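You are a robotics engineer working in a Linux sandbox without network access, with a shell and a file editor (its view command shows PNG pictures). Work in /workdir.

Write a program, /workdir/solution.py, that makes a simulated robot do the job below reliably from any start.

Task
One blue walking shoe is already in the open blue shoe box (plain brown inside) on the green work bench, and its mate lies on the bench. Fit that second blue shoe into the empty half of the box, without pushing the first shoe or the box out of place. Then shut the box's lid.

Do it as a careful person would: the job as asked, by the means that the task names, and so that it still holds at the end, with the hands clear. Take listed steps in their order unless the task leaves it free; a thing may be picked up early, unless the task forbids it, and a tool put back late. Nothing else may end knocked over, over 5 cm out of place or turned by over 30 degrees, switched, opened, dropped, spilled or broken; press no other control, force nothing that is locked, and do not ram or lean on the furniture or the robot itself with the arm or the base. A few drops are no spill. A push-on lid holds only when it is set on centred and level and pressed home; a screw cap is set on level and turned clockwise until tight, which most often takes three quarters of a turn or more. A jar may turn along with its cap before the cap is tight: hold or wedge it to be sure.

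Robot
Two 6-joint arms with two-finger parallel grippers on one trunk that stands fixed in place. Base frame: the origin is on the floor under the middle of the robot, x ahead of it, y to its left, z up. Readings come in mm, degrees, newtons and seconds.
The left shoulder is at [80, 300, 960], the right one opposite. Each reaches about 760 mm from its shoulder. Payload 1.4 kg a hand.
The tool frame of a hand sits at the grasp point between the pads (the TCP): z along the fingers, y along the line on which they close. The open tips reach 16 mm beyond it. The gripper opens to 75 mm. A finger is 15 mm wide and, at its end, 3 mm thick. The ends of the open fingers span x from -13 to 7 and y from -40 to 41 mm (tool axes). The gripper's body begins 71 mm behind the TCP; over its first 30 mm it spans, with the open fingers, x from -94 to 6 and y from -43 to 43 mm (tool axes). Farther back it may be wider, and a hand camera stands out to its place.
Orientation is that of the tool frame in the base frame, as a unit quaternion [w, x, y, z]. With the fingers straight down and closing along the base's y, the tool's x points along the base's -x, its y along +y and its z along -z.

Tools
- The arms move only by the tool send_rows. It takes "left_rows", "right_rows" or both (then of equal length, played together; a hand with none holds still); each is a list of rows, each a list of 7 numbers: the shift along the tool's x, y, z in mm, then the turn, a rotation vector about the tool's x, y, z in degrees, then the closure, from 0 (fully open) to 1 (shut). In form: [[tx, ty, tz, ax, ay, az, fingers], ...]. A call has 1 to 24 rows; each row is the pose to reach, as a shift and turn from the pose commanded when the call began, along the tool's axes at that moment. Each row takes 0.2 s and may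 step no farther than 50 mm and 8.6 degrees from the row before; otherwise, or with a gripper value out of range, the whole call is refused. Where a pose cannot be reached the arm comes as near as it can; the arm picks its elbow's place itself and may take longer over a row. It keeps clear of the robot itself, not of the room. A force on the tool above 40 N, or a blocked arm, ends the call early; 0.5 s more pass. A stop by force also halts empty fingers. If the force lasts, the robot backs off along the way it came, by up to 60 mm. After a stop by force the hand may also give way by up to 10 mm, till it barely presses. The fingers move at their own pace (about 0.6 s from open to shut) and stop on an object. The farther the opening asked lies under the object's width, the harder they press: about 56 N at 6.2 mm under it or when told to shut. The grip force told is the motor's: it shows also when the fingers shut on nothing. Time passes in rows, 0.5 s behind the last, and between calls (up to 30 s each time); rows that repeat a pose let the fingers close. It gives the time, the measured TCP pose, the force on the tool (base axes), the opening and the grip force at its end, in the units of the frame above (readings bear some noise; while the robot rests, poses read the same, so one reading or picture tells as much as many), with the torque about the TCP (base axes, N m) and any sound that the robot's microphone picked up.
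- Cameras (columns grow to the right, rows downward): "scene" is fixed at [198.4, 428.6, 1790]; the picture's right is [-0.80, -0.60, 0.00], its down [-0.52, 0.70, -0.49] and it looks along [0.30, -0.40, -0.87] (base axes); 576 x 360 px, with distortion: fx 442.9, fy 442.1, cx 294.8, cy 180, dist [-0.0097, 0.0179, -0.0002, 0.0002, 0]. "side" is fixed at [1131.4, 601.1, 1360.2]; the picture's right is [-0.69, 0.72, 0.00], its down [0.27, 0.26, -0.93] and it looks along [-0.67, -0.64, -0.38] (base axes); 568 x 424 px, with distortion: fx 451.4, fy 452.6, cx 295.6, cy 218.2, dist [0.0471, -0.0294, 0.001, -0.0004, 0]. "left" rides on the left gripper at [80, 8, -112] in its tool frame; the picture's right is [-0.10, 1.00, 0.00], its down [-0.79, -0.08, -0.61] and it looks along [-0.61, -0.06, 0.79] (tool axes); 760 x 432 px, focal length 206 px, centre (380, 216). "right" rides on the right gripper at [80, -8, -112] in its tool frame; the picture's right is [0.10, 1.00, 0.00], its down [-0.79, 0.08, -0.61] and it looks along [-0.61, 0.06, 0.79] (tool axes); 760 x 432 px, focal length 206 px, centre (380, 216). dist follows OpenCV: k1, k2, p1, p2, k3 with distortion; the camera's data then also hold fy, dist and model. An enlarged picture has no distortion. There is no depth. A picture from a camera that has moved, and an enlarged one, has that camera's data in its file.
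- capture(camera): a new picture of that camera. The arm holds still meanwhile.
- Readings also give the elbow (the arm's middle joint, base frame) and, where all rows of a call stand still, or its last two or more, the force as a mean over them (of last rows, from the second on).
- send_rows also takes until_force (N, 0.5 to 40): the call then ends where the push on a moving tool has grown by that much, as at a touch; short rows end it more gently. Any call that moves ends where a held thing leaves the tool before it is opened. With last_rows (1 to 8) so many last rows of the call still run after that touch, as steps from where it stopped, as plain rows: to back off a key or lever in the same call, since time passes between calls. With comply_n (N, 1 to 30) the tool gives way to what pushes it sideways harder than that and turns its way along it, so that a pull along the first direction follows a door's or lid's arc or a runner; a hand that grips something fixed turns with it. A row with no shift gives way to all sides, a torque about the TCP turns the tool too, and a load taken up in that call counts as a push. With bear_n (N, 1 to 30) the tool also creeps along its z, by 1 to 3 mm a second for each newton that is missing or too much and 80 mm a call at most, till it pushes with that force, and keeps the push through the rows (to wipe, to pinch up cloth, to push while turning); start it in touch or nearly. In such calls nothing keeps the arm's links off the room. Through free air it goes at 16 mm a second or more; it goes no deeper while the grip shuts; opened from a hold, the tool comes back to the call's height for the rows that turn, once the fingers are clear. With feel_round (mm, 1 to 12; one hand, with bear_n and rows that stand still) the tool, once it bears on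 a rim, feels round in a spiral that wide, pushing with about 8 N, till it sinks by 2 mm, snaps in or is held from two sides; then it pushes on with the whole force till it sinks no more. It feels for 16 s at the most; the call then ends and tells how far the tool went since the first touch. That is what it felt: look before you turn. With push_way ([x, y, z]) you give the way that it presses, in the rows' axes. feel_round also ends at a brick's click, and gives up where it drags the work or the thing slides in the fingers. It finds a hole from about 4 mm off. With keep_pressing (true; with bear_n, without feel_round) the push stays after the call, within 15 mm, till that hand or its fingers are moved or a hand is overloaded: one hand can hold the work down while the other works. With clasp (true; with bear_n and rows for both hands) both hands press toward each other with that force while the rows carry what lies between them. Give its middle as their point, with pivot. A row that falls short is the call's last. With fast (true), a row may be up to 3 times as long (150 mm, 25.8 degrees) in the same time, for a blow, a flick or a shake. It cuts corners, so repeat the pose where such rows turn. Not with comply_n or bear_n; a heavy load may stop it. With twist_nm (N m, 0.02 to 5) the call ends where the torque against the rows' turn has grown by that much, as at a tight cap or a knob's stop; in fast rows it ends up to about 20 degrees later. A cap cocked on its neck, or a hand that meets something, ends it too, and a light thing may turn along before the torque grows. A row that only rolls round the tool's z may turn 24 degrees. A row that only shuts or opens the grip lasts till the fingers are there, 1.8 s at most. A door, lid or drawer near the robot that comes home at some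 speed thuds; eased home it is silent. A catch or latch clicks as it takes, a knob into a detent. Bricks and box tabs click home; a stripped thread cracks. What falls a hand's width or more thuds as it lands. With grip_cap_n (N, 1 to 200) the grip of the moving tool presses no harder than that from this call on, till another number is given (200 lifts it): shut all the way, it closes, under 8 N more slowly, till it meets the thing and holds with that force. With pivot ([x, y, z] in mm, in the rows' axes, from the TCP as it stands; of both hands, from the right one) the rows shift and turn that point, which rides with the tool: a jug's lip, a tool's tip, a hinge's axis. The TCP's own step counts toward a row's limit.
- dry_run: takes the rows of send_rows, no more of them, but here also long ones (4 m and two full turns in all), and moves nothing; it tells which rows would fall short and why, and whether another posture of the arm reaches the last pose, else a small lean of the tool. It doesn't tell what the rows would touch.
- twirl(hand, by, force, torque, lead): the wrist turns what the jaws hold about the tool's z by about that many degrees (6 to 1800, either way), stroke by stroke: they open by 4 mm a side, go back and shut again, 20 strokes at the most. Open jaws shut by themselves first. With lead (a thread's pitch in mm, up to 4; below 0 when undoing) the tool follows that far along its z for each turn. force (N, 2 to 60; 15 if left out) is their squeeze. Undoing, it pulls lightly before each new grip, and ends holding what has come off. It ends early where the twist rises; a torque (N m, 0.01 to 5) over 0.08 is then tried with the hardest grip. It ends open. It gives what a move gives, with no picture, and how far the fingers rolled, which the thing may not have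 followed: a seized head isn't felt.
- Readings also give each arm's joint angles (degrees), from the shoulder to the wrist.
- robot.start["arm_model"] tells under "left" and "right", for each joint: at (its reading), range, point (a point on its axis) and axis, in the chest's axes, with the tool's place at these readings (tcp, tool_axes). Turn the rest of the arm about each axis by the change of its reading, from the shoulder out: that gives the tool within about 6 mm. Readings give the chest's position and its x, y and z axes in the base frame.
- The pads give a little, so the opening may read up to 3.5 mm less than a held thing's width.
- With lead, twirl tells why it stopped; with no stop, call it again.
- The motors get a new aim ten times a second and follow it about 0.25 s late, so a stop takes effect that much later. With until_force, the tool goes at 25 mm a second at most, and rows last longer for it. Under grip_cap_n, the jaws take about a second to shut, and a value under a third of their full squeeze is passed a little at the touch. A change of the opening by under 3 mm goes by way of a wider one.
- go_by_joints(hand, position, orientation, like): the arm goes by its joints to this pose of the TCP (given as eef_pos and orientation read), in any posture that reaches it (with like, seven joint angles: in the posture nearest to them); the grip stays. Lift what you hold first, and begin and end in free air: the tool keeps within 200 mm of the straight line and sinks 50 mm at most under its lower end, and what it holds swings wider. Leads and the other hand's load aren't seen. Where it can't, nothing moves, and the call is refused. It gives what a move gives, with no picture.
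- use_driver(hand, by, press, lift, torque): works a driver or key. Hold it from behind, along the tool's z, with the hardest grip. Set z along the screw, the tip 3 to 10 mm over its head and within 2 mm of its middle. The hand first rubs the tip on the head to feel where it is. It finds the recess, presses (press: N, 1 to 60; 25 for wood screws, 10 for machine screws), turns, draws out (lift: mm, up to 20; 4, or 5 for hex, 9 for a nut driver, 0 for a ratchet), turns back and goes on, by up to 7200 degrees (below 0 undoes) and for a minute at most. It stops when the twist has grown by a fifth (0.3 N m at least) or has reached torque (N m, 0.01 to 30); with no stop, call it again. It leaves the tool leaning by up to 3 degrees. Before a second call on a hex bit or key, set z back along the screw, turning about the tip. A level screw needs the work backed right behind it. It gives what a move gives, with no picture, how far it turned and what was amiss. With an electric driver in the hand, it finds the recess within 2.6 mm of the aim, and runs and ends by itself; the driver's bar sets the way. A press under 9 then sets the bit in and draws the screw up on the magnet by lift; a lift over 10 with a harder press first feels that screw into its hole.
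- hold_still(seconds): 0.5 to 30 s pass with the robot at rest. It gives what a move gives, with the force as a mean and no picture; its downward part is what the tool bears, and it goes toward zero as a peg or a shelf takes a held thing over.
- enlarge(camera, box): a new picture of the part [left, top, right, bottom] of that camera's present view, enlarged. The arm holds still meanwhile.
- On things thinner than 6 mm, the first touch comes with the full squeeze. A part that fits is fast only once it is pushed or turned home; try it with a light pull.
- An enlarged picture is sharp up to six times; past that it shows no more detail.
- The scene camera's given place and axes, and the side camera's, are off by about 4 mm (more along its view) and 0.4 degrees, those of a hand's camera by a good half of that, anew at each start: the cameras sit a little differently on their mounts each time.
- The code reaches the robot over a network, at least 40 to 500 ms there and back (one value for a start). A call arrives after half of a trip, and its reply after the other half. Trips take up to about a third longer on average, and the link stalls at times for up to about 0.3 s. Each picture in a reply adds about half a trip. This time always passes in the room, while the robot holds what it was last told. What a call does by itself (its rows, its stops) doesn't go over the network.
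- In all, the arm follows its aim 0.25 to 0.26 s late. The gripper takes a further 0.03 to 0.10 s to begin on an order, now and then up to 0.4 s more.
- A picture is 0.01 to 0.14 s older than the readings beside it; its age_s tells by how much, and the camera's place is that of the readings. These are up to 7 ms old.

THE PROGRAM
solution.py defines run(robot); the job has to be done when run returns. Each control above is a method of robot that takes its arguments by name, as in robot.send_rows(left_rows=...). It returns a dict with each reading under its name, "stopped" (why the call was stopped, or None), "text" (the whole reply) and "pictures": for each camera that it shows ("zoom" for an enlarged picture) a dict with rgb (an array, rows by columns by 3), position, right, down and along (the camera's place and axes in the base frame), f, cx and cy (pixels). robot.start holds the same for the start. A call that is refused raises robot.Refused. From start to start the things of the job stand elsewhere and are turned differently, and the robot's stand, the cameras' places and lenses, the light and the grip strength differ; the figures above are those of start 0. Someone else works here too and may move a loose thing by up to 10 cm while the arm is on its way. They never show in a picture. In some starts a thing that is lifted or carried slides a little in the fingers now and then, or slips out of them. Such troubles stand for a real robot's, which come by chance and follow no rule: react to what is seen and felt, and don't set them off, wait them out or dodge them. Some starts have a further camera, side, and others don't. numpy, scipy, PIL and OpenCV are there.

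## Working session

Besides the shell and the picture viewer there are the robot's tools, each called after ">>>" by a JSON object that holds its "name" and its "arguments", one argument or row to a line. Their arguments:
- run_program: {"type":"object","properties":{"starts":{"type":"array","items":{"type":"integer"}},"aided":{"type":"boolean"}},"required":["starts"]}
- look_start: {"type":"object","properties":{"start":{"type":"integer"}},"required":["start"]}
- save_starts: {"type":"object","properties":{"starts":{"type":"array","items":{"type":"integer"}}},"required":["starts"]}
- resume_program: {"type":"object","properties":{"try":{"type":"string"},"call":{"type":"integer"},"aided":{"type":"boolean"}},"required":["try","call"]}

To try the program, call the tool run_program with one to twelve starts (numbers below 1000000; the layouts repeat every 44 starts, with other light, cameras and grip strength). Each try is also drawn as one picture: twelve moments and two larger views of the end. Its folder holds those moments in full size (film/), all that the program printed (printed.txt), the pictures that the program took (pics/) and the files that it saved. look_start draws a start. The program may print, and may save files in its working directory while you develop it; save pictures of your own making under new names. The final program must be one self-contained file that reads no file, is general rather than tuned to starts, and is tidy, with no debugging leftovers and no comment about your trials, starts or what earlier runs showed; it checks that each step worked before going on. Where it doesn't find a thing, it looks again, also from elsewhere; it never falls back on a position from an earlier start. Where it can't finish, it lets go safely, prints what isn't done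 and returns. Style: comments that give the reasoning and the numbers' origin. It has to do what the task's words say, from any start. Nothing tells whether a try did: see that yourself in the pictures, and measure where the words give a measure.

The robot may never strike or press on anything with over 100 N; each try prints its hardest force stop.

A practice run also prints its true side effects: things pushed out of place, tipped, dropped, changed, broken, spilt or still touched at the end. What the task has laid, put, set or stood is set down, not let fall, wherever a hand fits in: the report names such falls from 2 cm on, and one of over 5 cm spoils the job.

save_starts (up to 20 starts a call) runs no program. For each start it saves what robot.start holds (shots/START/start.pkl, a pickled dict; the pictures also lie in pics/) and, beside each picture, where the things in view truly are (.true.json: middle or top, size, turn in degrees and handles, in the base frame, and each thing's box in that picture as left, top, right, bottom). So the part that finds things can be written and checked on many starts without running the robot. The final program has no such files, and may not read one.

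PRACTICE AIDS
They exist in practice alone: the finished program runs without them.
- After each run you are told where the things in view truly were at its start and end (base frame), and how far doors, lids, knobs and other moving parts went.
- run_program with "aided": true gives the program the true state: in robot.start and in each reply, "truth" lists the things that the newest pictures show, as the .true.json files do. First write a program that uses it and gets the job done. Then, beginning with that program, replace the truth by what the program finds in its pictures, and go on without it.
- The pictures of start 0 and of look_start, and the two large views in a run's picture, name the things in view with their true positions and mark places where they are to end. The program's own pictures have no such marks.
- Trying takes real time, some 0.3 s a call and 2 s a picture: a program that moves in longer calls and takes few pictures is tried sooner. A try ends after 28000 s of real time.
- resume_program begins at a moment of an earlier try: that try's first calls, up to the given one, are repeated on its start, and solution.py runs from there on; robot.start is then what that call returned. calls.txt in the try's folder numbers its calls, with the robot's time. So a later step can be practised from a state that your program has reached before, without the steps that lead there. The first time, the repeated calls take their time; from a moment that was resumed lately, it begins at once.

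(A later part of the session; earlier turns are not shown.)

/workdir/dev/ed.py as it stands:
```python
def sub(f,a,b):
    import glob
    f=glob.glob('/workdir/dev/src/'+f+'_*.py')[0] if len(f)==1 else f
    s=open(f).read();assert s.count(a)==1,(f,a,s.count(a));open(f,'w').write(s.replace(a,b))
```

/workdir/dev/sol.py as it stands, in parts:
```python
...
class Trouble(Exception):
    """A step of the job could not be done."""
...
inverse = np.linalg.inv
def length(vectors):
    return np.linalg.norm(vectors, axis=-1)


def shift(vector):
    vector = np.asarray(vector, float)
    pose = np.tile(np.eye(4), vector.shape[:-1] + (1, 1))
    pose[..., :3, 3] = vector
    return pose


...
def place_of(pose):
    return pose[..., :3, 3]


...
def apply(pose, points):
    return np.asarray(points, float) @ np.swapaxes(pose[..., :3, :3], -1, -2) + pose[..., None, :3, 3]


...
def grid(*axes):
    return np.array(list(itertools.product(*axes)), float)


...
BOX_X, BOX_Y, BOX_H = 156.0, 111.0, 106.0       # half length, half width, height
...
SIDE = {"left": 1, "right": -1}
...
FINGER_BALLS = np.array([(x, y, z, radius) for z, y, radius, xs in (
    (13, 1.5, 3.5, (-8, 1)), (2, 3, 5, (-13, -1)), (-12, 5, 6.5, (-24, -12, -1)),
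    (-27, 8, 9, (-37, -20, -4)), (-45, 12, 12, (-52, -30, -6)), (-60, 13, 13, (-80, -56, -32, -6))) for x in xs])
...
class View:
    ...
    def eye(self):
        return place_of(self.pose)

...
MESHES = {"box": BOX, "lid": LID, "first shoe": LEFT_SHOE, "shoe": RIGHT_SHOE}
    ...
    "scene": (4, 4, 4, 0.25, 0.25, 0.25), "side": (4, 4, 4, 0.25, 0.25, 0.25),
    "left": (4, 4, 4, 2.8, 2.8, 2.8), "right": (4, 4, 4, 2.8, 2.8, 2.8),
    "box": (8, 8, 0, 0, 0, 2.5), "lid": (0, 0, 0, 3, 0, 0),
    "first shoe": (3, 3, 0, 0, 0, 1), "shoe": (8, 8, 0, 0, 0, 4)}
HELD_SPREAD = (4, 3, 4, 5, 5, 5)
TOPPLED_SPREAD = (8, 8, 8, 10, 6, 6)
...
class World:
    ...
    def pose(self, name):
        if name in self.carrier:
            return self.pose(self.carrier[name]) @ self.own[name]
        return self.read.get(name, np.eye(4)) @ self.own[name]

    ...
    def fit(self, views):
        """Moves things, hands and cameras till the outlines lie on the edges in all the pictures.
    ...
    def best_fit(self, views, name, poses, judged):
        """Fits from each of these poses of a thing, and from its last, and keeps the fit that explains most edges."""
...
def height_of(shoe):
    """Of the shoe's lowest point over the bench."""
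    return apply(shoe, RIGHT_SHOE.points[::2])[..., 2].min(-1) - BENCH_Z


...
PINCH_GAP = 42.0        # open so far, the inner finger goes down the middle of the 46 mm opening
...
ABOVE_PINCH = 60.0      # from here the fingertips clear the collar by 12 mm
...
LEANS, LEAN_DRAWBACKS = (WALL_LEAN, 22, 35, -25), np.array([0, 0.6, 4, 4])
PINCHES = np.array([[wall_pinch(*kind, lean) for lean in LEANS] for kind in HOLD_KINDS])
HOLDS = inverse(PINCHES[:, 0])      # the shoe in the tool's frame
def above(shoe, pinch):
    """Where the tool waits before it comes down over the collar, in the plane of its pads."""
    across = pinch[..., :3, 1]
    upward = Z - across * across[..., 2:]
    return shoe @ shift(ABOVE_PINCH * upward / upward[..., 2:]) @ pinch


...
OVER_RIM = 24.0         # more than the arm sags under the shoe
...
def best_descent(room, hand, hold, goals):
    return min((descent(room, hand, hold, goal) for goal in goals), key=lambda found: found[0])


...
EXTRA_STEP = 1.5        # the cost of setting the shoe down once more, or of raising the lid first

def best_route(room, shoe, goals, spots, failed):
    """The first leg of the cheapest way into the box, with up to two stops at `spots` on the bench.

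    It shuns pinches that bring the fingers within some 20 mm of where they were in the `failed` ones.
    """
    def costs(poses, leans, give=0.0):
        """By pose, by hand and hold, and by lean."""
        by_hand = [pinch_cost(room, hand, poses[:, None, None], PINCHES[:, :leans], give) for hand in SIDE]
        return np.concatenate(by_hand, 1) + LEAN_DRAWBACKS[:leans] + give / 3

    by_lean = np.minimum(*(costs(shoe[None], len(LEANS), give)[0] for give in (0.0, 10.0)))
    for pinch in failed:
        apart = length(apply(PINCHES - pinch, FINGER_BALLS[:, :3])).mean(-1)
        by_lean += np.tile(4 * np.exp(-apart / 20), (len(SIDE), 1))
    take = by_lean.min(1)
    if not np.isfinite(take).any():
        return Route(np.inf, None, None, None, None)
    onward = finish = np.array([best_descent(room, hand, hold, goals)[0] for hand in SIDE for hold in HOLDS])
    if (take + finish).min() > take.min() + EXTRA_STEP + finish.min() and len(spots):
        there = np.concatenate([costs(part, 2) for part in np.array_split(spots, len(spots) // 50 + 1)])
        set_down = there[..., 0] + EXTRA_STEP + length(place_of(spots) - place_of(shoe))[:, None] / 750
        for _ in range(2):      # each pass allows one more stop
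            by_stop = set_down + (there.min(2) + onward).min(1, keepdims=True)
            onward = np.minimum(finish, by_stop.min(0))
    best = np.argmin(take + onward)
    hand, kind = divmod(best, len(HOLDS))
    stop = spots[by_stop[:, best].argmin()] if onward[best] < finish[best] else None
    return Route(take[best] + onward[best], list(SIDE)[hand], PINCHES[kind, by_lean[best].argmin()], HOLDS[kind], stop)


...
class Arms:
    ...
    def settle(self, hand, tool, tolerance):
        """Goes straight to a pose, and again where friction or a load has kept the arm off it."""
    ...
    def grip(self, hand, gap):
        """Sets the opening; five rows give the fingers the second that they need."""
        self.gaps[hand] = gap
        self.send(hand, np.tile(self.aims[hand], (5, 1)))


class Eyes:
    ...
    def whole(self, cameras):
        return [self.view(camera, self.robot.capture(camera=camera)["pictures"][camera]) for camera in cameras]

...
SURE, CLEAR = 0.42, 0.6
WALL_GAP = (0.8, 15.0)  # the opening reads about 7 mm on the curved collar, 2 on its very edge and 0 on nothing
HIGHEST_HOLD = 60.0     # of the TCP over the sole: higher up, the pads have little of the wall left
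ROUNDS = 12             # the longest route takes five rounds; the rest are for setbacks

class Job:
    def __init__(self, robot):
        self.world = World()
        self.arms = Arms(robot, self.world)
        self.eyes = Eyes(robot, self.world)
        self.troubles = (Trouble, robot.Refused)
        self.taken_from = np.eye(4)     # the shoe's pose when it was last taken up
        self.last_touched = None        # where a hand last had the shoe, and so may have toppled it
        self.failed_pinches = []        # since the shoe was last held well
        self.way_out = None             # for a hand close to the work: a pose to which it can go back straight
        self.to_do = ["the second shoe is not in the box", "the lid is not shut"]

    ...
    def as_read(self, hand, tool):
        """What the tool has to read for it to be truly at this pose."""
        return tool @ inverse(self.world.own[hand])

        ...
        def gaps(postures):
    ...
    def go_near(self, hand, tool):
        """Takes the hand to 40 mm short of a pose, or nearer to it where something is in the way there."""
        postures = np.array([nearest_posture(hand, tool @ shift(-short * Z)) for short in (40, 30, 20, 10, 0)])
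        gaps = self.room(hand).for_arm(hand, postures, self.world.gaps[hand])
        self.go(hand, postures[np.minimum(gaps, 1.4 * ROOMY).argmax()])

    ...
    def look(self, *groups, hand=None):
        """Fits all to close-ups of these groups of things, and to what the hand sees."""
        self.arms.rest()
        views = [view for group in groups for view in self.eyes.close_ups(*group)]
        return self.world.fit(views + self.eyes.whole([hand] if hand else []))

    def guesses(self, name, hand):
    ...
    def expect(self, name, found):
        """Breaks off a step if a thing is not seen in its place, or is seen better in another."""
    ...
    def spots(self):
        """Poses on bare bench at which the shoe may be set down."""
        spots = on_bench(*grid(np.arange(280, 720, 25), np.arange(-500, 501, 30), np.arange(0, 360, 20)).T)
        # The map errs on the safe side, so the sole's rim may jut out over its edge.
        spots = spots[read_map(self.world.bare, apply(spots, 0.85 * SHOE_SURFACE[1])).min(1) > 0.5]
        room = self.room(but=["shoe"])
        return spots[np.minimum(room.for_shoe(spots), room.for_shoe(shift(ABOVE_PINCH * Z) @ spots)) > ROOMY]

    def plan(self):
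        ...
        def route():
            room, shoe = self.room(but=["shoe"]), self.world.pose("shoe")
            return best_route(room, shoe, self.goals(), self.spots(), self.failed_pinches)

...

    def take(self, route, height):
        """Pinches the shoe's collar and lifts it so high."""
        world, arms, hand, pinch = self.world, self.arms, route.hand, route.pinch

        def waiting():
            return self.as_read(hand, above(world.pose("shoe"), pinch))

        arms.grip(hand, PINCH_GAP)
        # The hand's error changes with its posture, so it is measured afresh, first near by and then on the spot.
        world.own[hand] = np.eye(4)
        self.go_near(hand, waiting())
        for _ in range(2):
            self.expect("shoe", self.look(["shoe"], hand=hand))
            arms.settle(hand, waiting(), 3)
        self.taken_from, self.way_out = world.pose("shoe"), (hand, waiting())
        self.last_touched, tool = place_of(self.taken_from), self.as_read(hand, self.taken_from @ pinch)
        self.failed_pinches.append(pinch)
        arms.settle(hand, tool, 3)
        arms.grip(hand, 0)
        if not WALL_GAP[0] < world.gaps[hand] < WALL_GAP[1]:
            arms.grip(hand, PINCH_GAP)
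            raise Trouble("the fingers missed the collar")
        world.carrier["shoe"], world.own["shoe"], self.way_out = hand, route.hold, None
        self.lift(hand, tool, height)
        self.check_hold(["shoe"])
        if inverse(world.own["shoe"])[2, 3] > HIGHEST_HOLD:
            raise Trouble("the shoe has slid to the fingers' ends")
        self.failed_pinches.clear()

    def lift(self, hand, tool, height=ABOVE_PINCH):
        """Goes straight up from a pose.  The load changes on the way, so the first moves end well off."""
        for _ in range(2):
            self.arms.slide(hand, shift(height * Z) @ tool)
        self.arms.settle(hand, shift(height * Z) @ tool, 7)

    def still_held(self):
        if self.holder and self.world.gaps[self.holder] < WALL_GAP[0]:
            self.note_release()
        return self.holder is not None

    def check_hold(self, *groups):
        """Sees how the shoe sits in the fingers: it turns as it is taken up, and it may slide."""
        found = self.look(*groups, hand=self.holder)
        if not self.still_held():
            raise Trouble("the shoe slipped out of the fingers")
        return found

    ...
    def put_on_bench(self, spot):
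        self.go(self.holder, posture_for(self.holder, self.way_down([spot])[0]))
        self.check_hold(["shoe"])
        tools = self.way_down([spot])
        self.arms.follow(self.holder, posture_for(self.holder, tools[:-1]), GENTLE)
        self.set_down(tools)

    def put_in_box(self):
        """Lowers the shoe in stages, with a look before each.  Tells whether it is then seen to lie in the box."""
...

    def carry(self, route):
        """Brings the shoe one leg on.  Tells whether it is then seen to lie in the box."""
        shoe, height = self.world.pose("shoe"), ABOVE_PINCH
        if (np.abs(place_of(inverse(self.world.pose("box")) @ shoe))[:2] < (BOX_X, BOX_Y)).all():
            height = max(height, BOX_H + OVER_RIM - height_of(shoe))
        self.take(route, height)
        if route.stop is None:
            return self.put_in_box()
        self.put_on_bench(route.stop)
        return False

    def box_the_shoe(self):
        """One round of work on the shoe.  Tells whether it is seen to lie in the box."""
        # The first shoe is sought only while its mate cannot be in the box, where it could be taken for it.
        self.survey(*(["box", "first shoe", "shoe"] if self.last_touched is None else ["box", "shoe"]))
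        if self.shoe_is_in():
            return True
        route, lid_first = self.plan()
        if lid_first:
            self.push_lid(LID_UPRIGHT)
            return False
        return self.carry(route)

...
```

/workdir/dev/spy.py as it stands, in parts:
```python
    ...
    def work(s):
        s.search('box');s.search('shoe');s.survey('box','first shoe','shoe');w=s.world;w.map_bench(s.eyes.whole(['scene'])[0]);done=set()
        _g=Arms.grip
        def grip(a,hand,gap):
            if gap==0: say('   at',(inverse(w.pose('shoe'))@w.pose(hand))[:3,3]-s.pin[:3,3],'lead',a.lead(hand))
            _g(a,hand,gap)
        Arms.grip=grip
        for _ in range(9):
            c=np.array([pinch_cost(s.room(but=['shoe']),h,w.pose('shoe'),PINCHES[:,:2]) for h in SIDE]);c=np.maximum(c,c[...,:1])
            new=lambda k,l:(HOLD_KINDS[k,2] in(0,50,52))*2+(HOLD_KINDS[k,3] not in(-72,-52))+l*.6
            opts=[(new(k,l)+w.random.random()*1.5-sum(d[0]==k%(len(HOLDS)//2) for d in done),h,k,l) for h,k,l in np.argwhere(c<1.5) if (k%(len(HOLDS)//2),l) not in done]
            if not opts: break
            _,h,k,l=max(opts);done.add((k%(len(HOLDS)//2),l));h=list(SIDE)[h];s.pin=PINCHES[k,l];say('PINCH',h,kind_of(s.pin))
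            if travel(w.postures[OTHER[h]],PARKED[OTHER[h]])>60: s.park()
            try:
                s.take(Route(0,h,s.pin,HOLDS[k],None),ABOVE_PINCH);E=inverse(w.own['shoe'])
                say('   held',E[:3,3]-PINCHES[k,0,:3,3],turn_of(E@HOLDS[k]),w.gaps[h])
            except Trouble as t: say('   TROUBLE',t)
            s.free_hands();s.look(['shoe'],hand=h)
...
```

```bash
cd /workdir/dev; export OMP_NUM_THREADS=1 OPENBLAS_NUM_THREADS=1; python - <<'E'
from ed import sub
sub('d','''"left": (4, 4, 4, 2.8, 2.8, 2.8), "right": (4, 4, 4, 2.8, 2.8, 2.8),''','''"left": (7, 7, 7, 2.8, 2.8, 2.8), "right": (7, 7, 7, 2.8, 2.8, 2.8),''')
sub('d','''HELD_SPREAD = ''','''FAR_OFF = shift(grid(*[(-14, 14)] * 3))     # two degrees at the shoulder put a far-stretched hand off by so much
HELD_SPREAD = ''')
sub('g','''        return self.world.fit(views + self.eyes.whole([hand] if hand else []))
''','''        views += self.eyes.whole([hand] if hand else [])
        before = dict(self.world.own)
        found = self.world.fit(views)
        # Where a good stretch of outline is not borne out, the hand may be farther off than one fit reaches.
        if hand and any(len(part) > 40 and part.mean() < CLEAR for part in found.values()):
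            self.world.own = before
            found = self.world.best_fit(views, hand, FAR_OFF, MESHES)
        return found
''')
sub('e','''def best_route(room, shoe, goals, spots, failed):
    """The first leg of the cheapest way into the box, with up to two stops at `spots` on the bench.

    It shuns pinches that bring the fingers within some 20 mm of where they were in the `failed` ones.
    """
''','''def likeness(route):
    """By hand and hold, and by lean: from 1 for the route's own pinch to little where the fingers are 20 mm off it."""
    alike = np.exp(-length(apply(PINCHES - route.pinch, FINGER_BALLS[:, :3])).mean(-1) / 15)
    return np.concatenate([alike * (hand == route.hand) for hand in SIDE])


def best_route(room, shoe, goals, spots, mistrust):
    """The first leg of the cheapest way into the box, with up to two stops at `spots` on the bench.

    `mistrust` is a further cost for each pinch, both to take the shoe up and to bring it into the box.
    """
''')
sub('e','''for give in (0.0, 10.0)))
    for pinch in failed:
        apart = length(apply(PINCHES - pinch, FINGER_BALLS[:, :3])).mean(-1)
        by_lean += np.tile(4 * np.exp(-apart / 20), (len(SIDE), 1))
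''','''for give in (0.0, 10.0))) + mistrust
''')
sub('e','''    onward = finish = np.array([best_descent(room, hand, hold, goals)[0] for hand in SIDE for hold in HOLDS])
''','''    onward = finish = mistrust[:, 0] + [best_descent(room, hand, hold, goals)[0] for hand in SIDE for hold in HOLDS]
''')
sub('g','''        self.failed_pinches = []        # since the shoe was last held well
''','''        self.mistrust = np.zeros((len(SIDE) * len(HOLDS), len(LEANS)))      # of pinches that met with trouble
''')
sub('g','''self.spots(), self.failed_pinches)''','''self.spots(), self.mistrust)''')
sub('g','''ROUNDS = 12 ''','''ROUNDS = 18 ''')
p='src/g_job.py';t=open(p).read()
a=t.index('    def take(self, route, height):');b=t.index('    def lift(self, hand')
t=t[:a]+'''    def waiting(self, route):
        return self.as_read(route.hand, above(self.world.pose("shoe"), route.pinch))

    def line_up(self, route):
        """Brings the open fingers over the shoe's collar."""
        hand = route.hand
        self.arms.grip(hand, PINCH_GAP)
        # The hand's error changes with its posture, so it is measured afresh, first near by and then on the spot.
        self.world.own[hand] = np.eye(4)
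        self.go_near(hand, self.waiting(route))
        for _ in range(2):
            self.expect("shoe", self.look(["shoe"], hand=hand))
            self.arms.settle(hand, self.waiting(route), 3)

    def take(self, route):
        """Pinches the collar and lifts the shoe: off the bench, or over the rim if it has fallen into the box."""
        world, arms, hand = self.world, self.arms, route.hand
        shoe, height = world.pose("shoe"), ABOVE_PINCH
        if (np.abs(place_of(inverse(world.pose("box")) @ shoe))[:2] < (BOX_X, BOX_Y)).all():
            height = max(height, BOX_H + OVER_RIM - height_of(shoe))
        self.taken_from, self.last_touched, self.way_out = shoe, place_of(shoe), (hand, self.waiting(route))
        tool = self.as_read(hand, shoe @ route.pinch)
        arms.settle(hand, tool, 3)
        arms.grip(hand, 0)
        if not WALL_GAP[0] < world.gaps[hand] < WALL_GAP[1]:
            arms.grip(hand, PINCH_GAP)
            raise Trouble("the fingers missed the collar")
        world.carrier["shoe"], world.own["shoe"], self.way_out = hand, route.hold, None
        self.lift(hand, tool, height)
        self.check_hold(["shoe"])
        if inverse(world.own["shoe"])[2, 3] > HIGHEST_HOLD:
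            raise Trouble("the shoe has slid to the fingers' ends")

'''+t[b:]
a=t.index('    def carry(self, route):');b=t.index('    def box_the_shoe(self')
t=t[:a]+'''    def carry(self, route):
        """Brings the shoe one leg on.  Tells whether it is then seen to lie in the box."""
        self.line_up(route)
        try:
            self.take(route)
            if route.stop is None:
                return self.put_in_box()
            self.put_on_bench(route.stop)
            return False
        except self.troubles:
            # A slip may be mere chance.  Other trouble would likely come again, so it is worth a longer route.
            slipped = self.holder and not self.still_held()
            self.mistrust += (0.5 if slipped else 2.5) * EXTRA_STEP * likeness(route)
            raise

'''+t[b:]
open(p,'w').write(t)
E
sed -i 's/s.take(Route(0,h,s.pin,HOLDS\[k\],None),ABOVE_PINCH)/rt=Route(0,h,s.pin,HOLDS[k],None);s.line_up(rt);s.take(rt)/' spy.py
sh build.sh noside; awk 'length>120{print FILENAME":"FNR": "length}' sol.py; python sim.py 6 0 38 | cut -c1-250
```

```text
6 {m12 17@2} r[-1,0,45,-66,7.0] bench l[-1,0,35,-72,7.0] box d OK top 249 41s
0 d r[1,180,43,-50,7.0] bench l[-1,0,45,-66,7.0] box {m22 L40@9} d OK top 363 32s
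38 d r[1,180,15,-58,7.0] bench l[-1,0,35,-72,7.0] box {m22 L37@9} d OK top 349 40s
```

```bash
cd /workdir/dev; cat build.sh; ls src; wc -l src/*
```

```text
# sh build.sh [spy|noside] [drop]: writes dev/sol.py and ../solution.py (with the logging wrapper if asked; drop = let the shoe fall once, to test recovery)
cd /workdir/dev; cat src/[a-z]_*.py > sol.py; cp sol.py ../solution.py
if [ -n "$1" ]; then echo "NOSIDE='$1'=='noside';MODE='$2';DROP=MODE in('drop','dropin')" >> ../solution.py; cat spy.py >> ../solution.py; fi
a_geometry.py
b_shapes.py
c_arm.py
d_vision.py
e_plan.py
f_robot.py
g_job.py
   95 src/a_geometry.py
  141 src/b_shapes.py
   99 src/c_arm.py
  473 src/d_vision.py
  366 src/e_plan.py
  128 src/f_robot.py
  464 src/g_job.py
 1766 total
```

```bash
cd /workdir/dev; cat src/g_job.py
```

```text
# ---------------------------------------------------------------------------------------------
# The job
# ---------------------------------------------------------------------------------------------

BLOCKS = {"box": WALL_BLOCKS, "lid": LID_BLOCKS, "first shoe": SHOE_BLOCKS, "shoe": SHOE_BLOCKS}
# Postures beside the trunk, out of the cameras' way, and postures for a hand to look over the bench.
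PARKED = {hand: np.array([55.0 * side, -12, 102, 65, 0, 0]) for hand, side in SIDE.items()}
LOOKOUTS = grid(range(-60, 61, 20), (-10, 5, 20), (50, 65, 80), (80,), (-25, 0, 25), range(-100, 101, 50))
OVER_OPEN_LID = 1060.0      # a TCP this high clears the box even if the box has not been found yet
# Evidence along an outline: a missing thing gives under 0.3, one in place 0.5 to 0.9.  A box that
# is a little way off may give 0.5 too, as its edges run alike.
SURE, CLEAR = 0.42, 0.6
WALL_GAP = (0.8, 15.0)  # the opening reads about 7 mm on the curved collar, 2 on its very edge and 0 on nothing
HIGHEST_HOLD = 60.0     # of the TCP over the sole: higher up, the pads have little of the wall left
ROUNDS = 18             # the longest route takes five rounds; the rest are for setbacks


class Job:
    def __init__(self, robot):
        self.world = World()
        self.arms = Arms(robot, self.world)
        self.eyes = Eyes(robot, self.world)
        self.troubles = (Trouble, robot.Refused)
        self.taken_from = np.eye(4)     # the shoe's pose when it was last taken up
        self.last_touched = None        # where a hand last had the shoe, and so may have toppled it
        self.mistrust = np.zeros((len(SIDE) * len(HOLDS), len(LEANS)))      # of pinches that met with trouble
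        self.way_out = None             # for a hand close to the work: a pose to which it can go back straight
        self.to_do = ["the second shoe is not in the box", "the lid is not shut"]

    # --- Going about

    @property
    def holder(self):
        return self.world.carrier.get("shoe")

    def hold(self):
        """The held shoe in the frame of the tool as it is read."""
        return self.world.own[self.holder] @ self.world.own["shoe"]

    def as_read(self, hand, tool):
        """What the tool has to read for it to be truly at this pose."""
        return tool @ inverse(self.world.own[hand])

    def room(self, hand=None, but=()):
        """The obstacles: the trunk, the things that are not held and, for a given hand, the other arm."""
        things = self.world.things(["shoe"] if self.holder else [])
        blocks = [(pose, BLOCKS[name]) for name, (_, pose) in things.items() if name not in but]
        work = [*things.values(), (RIGHT_SHOE, self.taken_from)]
        outline = np.concatenate([apply(pose, mesh.points) for mesh, pose in work])
        return Room([(np.eye(4), TRUNK_BLOCKS)] + blocks, outline, self.world.arm(OTHER[hand]) if hand else None)

    def go(self, hand, posture):
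        """Takes the arm to a posture, well clear of everything."""
        world, room, loaded = self.world, self.room(hand), self.holder == hand

        def gaps(postures):
            rows = room.around_arm(hand, postures, world.gaps[hand])
            if loaded:
                shoes = tool_of(hand, postures) @ self.hold()
                heights, inside = height_of(shoes), read_map(world.inside, place_of(shoes @ shift(SHOE_MIDDLE)))
                # The shoe may slip at any time, so it is best carried over the bench and low.  These two
                # wishes count a tenth: only the widest margin keeps it 50 mm inside and under 250 mm.
                rows += room.around_shoe(shoes) + [heights - LOW_THINGS, 30 + inside / 10, 60 - heights / 10]
            return np.array(rows)

        way = WayFinder(gaps, world.postures[hand], posture, world.random).find()
        self.way_out = None
        self.arms.follow(hand, way, STEADY if loaded else BRISK)

    def go_near(self, hand, tool):
        """Takes the hand to 40 mm short of a pose, or nearer to it where something is in the way there."""
        postures = np.array([nearest_posture(hand, tool @ shift(-short * Z)) for short in (40, 30, 20, 10, 0)])
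        gaps = self.room(hand).for_arm(hand, postures, self.world.gaps[hand])
        self.go(hand, postures[np.minimum(gaps, 1.4 * ROOMY).argmax()])

    def park(self):
        """Takes both hands out of the way, first the one that has less far to go."""
        away = {hand: travel(self.world.postures[hand], PARKED[hand]) for hand in SIDE}
        for hand in sorted(SIDE, key=away.get):
            if away[hand] > 60:
                self.go(hand, PARKED[hand])

    # --- Looking

    def look(self, *groups, hand=None):
        """Fits all to close-ups of these groups of things, and to what the hand sees."""
        self.arms.rest()
        views = [view for group in groups for view in self.eyes.close_ups(*group)]
        views += self.eyes.whole([hand] if hand else [])
        before = dict(self.world.own)
        found = self.world.fit(views)
        # Where a good stretch of outline is not borne out, the hand may be farther off than one fit reaches.
        if hand and any(len(part) > 40 and part.mean() < CLEAR for part in found.values()):
            self.world.own = before
            found = self.world.best_fit(views, hand, FAR_OFF, MESHES)
        return found

    def guesses(self, name, hand):
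        """Searches the fixed cameras' pictures, or a hand's, for a thing, and pauses at each guess at its pose."""
        world, views = self.world, self.eyes.whole([hand] if hand else self.eyes.fixed)
        find = {"box": world.find_box, "first shoe": world.find_first_shoe, "shoe": world.find_shoe}[name]
        if find(views):
            yield
        if name == "shoe" and self.last_touched is not None and world.find_toppled_shoe(views, self.last_touched):
            # A fixed camera's whole picture tells the place, but is too coarse to tell which way up it lies.
            if not hand:
                world.find_toppled_shoe(self.eyes.close_ups("shoe"), place_of(world.pose("shoe") @ shift(SHOE_MIDDLE)))
            yield

    def search(self, name, hand=None, to_beat=0.0):
        """Tells whether a search finds a thing, and a closer look bears that out."""
        best, found = (max(SURE, to_beat), dict(self.world.own)), False
        for _ in self.guesses(name, hand):
            seen = agreement(self.look([name], hand=hand), name)
            if seen > best[0]:
                best, found = (seen, dict(self.world.own)), True
            if seen > CLEAR:
                break
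        self.world.own = best[1]
        return found

    def lookouts(self, points):
        """Each hand with each lookout that it can take, and how well it sees these points from there."""
        for hand in SIDE:
            view, gap, tools = self.eyes.at_start[hand], self.world.gaps[hand], tool_of(hand, LOOKOUTS)
            free = (self.room(hand).for_arm(hand, LOOKOUTS, gap) > 2 * ROOMY) & (tools[:, 2, 3] > OVER_OPEN_LID)
            for posture, tool in zip(LOOKOUTS[free], tools[free]):
                view.pose = tool @ view.mount
                seen = self.world.in_sight(view, points, arm_balls(hand, posture, gap), ["shoe", "first shoe"])
                whole = view.shows(view.project(points), 50)
                yield hand, posture, seen * whole / length(points - view.eye)

    def take_lookout(self, points, worth):
        """Takes a hand to where its camera sees these points best.  Gives the hand, and which of them it sees."""
        hand, posture, sight = max(self.lookouts(points), key=lambda lookout: lookout[2] @ worth)
        self.go(hand, posture)
        self.arms.rest()
        return hand, sight > 0

    def search_from_above(self, name):
        """Searches with the hands' cameras: first where the thing last was, and what was out of sight so far."""
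        world = self.world
        points = grid(range(300, 800, 50), range(-600, 601, 50), [BENCH_Z + 50])
        worth = np.ones(len(points))
        if name in world.things():
            worth[length(points - place_of(world.pose(name))) < 130] = 20
        for camera in self.eyes.fixed:
            worth[world.in_sight(self.eyes.at_start[camera], points, world.robot(), ["shoe"])] /= 5
        for _ in range(3):
            hand, covered = self.take_lookout(points, worth)
            seen = self.search(name, hand)
            self.park()
            if seen:
                return
            worth[covered] /= 10
        raise Trouble(f"the {name} is nowhere to be seen")

    def map_from_above(self):
        """Has a hand look at what does not seem bare near the shoe: from there, any glare lies elsewhere."""
        world, points = self.world, BENCH_POINTS[::23]
        nearness = np.exp(-length(points - place_of(world.pose("shoe"))) / 200)
        doubt = (read_map(world.inside, points) > -50) * (1.2 - read_map(world.bare, points))
        hand, _ = self.take_lookout(points, nearness * doubt)
        self.expect("shoe", self.look(["box", "shoe"], hand=hand))
        world.map_bench(self.eyes.whole([hand])[0])

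    def survey(self, *names):
        """Makes sure where these things are, with the arms out of the way: someone may have moved them."""
        self.park()
        found = self.look(*[[name] for name in names if name in self.world.own])
        for name in names:
            seen = agreement(found, name)
            if seen < CLEAR and not self.search(name, to_beat=seen) and seen < SURE:
                self.search_from_above(name)

    def expect(self, name, found):
        """Breaks off a step if a thing is not seen in its place, or is seen better in another."""
        world, seen = self.world, agreement(found, name)
        if seen < CLEAR:
            before, points = dict(world.own), MESHES[name].points
            self.search(name, to_beat=seen)
            if seen < SURE or length(apply(world.own[name], points) - apply(before[name], points)).max() > ROOMY:
                raise Trouble(f"the {name} is no longer where it was")
            world.own = before

    def see_lid(self):
        """The lid's angle, wherever in its swing it has come to rest."""
        self.world.find_lid(self.eyes.whole(self.eyes.fixed))
        self.look(["box", "lid"])
        return self.world.lid_angle

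    # --- The shoe

    def goals(self):
        """The middle of the room beside the first shoe, with the toe to either end."""
        world = self.world
        by_first = world.own["first shoe"][1, 3] + world.empty_half * SHOE_SURFACE[..., 1].max()
        by_wall = world.empty_half * (BOX_Y - CARD_THICKNESS)
        return world.pose("box") @ shift([0, (by_first + by_wall) / 2, CARD_THICKNESS]) @ about(Z, [0, 180])

    def shoe_is_in(self):
        """Whether it lies in the empty half, under the rim and, give or take the fit's 5 mm, within the walls."""
        shoe = inverse(self.world.pose("box")) @ self.world.pose("shoe")
        x, y, z = apply(shoe, RIGHT_SHOE.points).T
        within_walls = np.abs(x).max() < BOX_X + 5 and np.abs(y).max() < BOX_Y + 5
        return within_walls and y.mean() * self.world.empty_half > 0 and z.max() < BOX_H

    def spots(self):
        """Poses on bare bench at which the shoe may be set down."""
        spots = on_bench(*grid(np.arange(280, 720, 25), np.arange(-500, 501, 30), np.arange(0, 360, 20)).T)
        # The map errs on the safe side, so the sole's rim may jut out over its edge.
        spots = spots[read_map(self.world.bare, apply(spots, 0.85 * SHOE_SURFACE[1])).min(1) > 0.5]
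        room = self.room(but=["shoe"])
        return spots[np.minimum(room.for_shoe(spots), room.for_shoe(shift(ABOVE_PINCH * Z) @ spots)) > ROOMY]

    def plan(self):
        """The best route, and whether the lid has to be raised out of its way first."""
        self.world.map_bench(self.eyes.whole(["scene"])[0])

        def route():
            room, shoe = self.room(but=["shoe"]), self.world.pose("shoe")
            return best_route(room, shoe, self.goals(), self.spots(), self.mistrust)

        angle, as_it_is = self.world.lid_angle, route()
        if as_it_is.cost > EXTRA_STEP + 1 and angle > LID_UPRIGHT + 20:
            self.world.lid_angle = LID_UPRIGHT
            raised = route()
            self.world.lid_angle = angle
            if raised.cost + EXTRA_STEP < as_it_is.cost:
                return raised, True
        if not np.isfinite(as_it_is.cost):
            self.map_from_above()
            raise Trouble("no hand can bring the shoe into the box from where it lies")
        return as_it_is, False

    def waiting(self, route):
        return self.as_read(route.hand, above(self.world.pose("shoe"), route.pinch))

    def line_up(self, route):
        """Brings the open fingers over the shoe's collar."""
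        hand = route.hand
        self.arms.grip(hand, PINCH_GAP)
        # The hand's error changes with its posture, so it is measured afresh, first near by and then on the spot.
        self.world.own[hand] = np.eye(4)
        self.go_near(hand, self.waiting(route))
        for _ in range(2):
            self.expect("shoe", self.look(["shoe"], hand=hand))
            self.arms.settle(hand, self.waiting(route), 3)

    def take(self, route):
        """Pinches the collar and lifts the shoe: off the bench, or over the rim if it has fallen into the box."""
        world, arms, hand = self.world, self.arms, route.hand
        shoe, height = world.pose("shoe"), ABOVE_PINCH
        if (np.abs(place_of(inverse(world.pose("box")) @ shoe))[:2] < (BOX_X, BOX_Y)).all():
            height = max(height, BOX_H + OVER_RIM - height_of(shoe))
        self.taken_from, self.last_touched, self.way_out = shoe, place_of(shoe), (hand, self.waiting(route))
        tool = self.as_read(hand, shoe @ route.pinch)
        arms.settle(hand, tool, 3)
        arms.grip(hand, 0)
        if not WALL_GAP[0] < world.gaps[hand] < WALL_GAP[1]:
            arms.grip(hand, PINCH_GAP)
            raise Trouble("the fingers missed the collar")
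        world.carrier["shoe"], world.own["shoe"], self.way_out = hand, route.hold, None
        self.lift(hand, tool, height)
        self.check_hold(["shoe"])
        if inverse(world.own["shoe"])[2, 3] > HIGHEST_HOLD:
            raise Trouble("the shoe has slid to the fingers' ends")

    def lift(self, hand, tool, height=ABOVE_PINCH):
        """Goes straight up from a pose.  The load changes on the way, so the first moves end well off."""
        for _ in range(2):
            self.arms.slide(hand, shift(height * Z) @ tool)
        self.arms.settle(hand, shift(height * Z) @ tool, 7)

    def still_held(self):
        if self.holder and self.world.gaps[self.holder] < WALL_GAP[0]:
            self.note_release()
        return self.holder is not None

    def check_hold(self, *groups):
        """Sees how the shoe sits in the fingers: it turns as it is taken up, and it may slide."""
        found = self.look(*groups, hand=self.holder)
        if not self.still_held():
            raise Trouble("the shoe slipped out of the fingers")
        return found

    def way_down(self, goals):
        cost, tools = best_descent(self.room(), self.holder, self.hold(), goals)
        if not np.isfinite(cost):
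            raise Trouble("the arm cannot set the shoe down there with this hold")
        return tools

    def note_release(self):
        """The shoe is expected to stand right under where it was held."""
        shoe = self.world.pose("shoe")
        del self.world.carrier["shoe"]
        self.world.own["shoe"] = stood_up(shoe)
        self.last_touched = place_of(shoe)

    def set_down(self, tools):
        """Ends a way down with the shoe's weight off the arm, opens, and goes back up."""
        hand, arms = self.holder, self.arms
        arms.settle(hand, tools[-2], 3)
        arms.slide(hand, tools[-1], GENTLE / 2)
        # The arm is aimed high by its sag under the shoe, and would spring up by that much on opening.
        arms.send(hand, np.linspace(arms.aims[hand], nearest_posture(hand, tools[-1]), 5)[1:])
        self.release()

    def release(self):
        hand, self.way_out = self.holder, None
        self.note_release()
        self.arms.grip(hand, RELEASE_GAP)
        self.lift(hand, self.world.read[hand])

    def put_on_bench(self, spot):
        self.go(self.holder, posture_for(self.holder, self.way_down([spot])[0]))
        self.check_hold(["shoe"])
        tools = self.way_down([spot])
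        self.arms.follow(self.holder, posture_for(self.holder, tools[:-1]), GENTLE)
        self.set_down(tools)

    def put_in_box(self):
        """Lowers the shoe in stages, with a look before each.  Tells whether it is then seen to lie in the box."""
        hand = self.holder
        self.go(hand, posture_for(hand, self.way_down(self.goals())[0]))
        for first, last in ((0, 1), (1, 5), (5, DESCENT_STEPS - 1)):
            self.expect("box", self.check_hold(["box", "shoe"]))
            tools = self.way_down(self.goals())
            self.way_out = hand, tools[0]
            self.arms.follow(hand, posture_for(hand, tools[first:last]), GENTLE)
            self.arms.settle(hand, tools[last - 1], 3)
        self.set_down(tools)
        self.world.own["shoe"] = shift(CARD_THICKNESS * Z) @ self.world.own["shoe"]
        return agreement(self.look(["box"], hand=hand), "shoe") > CLEAR and self.shoe_is_in()

    def carry(self, route):
        """Brings the shoe one leg on.  Tells whether it is then seen to lie in the box."""
        self.line_up(route)
        try:
            self.take(route)
            if route.stop is None:
                return self.put_in_box()
            self.put_on_bench(route.stop)
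            return False
        except self.troubles:
            # A slip may be mere chance.  Other trouble would likely come again, so it is worth a longer route.
            slipped = self.holder and not self.still_held()
            self.mistrust += (0.5 if slipped else 2.5) * EXTRA_STEP * likeness(route)
            raise

    def box_the_shoe(self):
        """One round of work on the shoe.  Tells whether it is seen to lie in the box."""
        # The first shoe is sought only while its mate cannot be in the box, where it could be taken for it.
        self.survey(*(["box", "first shoe", "shoe"] if self.last_touched is None else ["box", "shoe"]))
        if self.shoe_is_in():
            return True
        route, lid_first = self.plan()
        if lid_first:
            self.push_lid(LID_UPRIGHT)
            return False
        return self.carry(route)

    # --- The lid

    def push_lid(self, angle):
        """Swings the lid to this angle with the hand that can do it best, and sees where it stays."""
        world, arms = self.world, self.arms
        room, box = self.room(but=["lid"]), world.pose("box")
        pushes = {hand: lid_push(room, hand, box, world.lid_angle, angle) for hand in SIDE}
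        hand = min(SIDE, key=lambda hand: pushes[hand][0])
        if pushes[hand][1] is None:
            raise Trouble("the lid is out of reach")
        way = inverse(box) @ pushes[hand][1]
        arms.grip(hand, 0)
        self.go_near(hand, box @ way[0])
        self.expect("box", self.look(["box", "lid"], hand=hand))
        tools = self.as_read(hand, world.pose("box") @ way)
        try:
            arms.settle(hand, tools[0], 4)
            arms.follow(hand, [nearest_posture(hand, tool) for tool in tools[1:]], GENTLE)
            world.lid_angle = angle if angle > LID_TIPPED else 0
        finally:
            arms.rest(1)
            self.see_lid()

    def shut_the_lid(self):
        """One round of work on the lid.  Tells whether it is seen to be shut."""
        self.survey("box")
        angle = self.see_lid()
        if angle > LID_SHUT:
            # A lid that has stuck on its way down is pushed right home.
            self.push_lid(LID_TIPPED if angle > LID_TIPPED + PUSH_STEP else 0)
        return angle <= LID_SHUT

    # --- The whole

    def free_hands(self):
        """After a setback, the hand draws back from the work and sets down a shoe that it still holds."""
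        with contextlib.suppress(*self.troubles):
            if self.way_out:
                self.arms.slide(*self.way_out)
        self.way_out = None
        # A shoe that has not come free of the box would drag the box along.
        if self.still_held() and self.room().for_shoe(self.world.pose("shoe")) > 0:
            self.put_back()
        if self.still_held():
            self.put_straight_down()

    def put_back(self):
        """Tries a few spots on the bench for the held shoe, first those near where it was taken up."""
        spots = np.concatenate([[stood_up(self.taken_from)], self.spots()])
        cost = pinch_cost(self.room(), self.holder, spots, inverse(self.hold()))
        cost += length(place_of(spots) - place_of(self.taken_from)) / 200
        for spot in spots[np.argsort(cost)[:4]]:
            if self.still_held():
                with contextlib.suppress(*self.troubles):
                    self.put_on_bench(spot)

    def put_straight_down(self):
        """The last resort: lowers the held shoe onto whatever lies under it, and lets go."""
        hand, shoe = self.holder, self.world.pose("shoe")
        steps = shift(np.outer(-np.arange(0, max(height_of(shoe), 1), 3), Z))
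        gaps = self.room().for_shoe(steps @ shoe)
        lowest = np.argmax(np.r_[gaps < min(0, gaps[0]) - 3, True]) - 1
        with contextlib.suppress(*self.troubles):
            self.set_down(steps[[max(lowest - 5, 0), lowest]] @ self.world.read[hand])
        # Where the way down was blocked, the shoe already rests on something.
        if self.holder:
            self.release()

    def persist(self, step):
        """Repeats a step till it has worked, unless it meets the same trouble time after time."""
        troubles = []
        for _ in range(ROUNDS):
            try:
                if step():
                    return
                troubles.clear()
            except self.troubles as trouble:
                print(f"Looking again: {trouble}.")
                self.free_hands()
                troubles.append(str(trouble))
                if troubles.count(str(trouble)) == 4:
                    raise
        raise Trouble("it did not work in several tries")

    def work(self):
        # A first search comes before any move, so that the arms keep clear of the box from the start.
        if self.search("box"):
            self.search("shoe")
        for step in (self.box_the_shoe, self.shut_the_lid):
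            self.persist(step)
            self.to_do.pop(0)


def run(robot):
    job = Job(robot)
    try:
        job.work()
        print("Done: both shoes are in the box, and its lid is shut.")
    except job.troubles as trouble:
        print(f"Not done: {' and '.join(job.to_do)}.  The reason: {trouble}.")
        with contextlib.suppress(*job.troubles):
            job.park()
```

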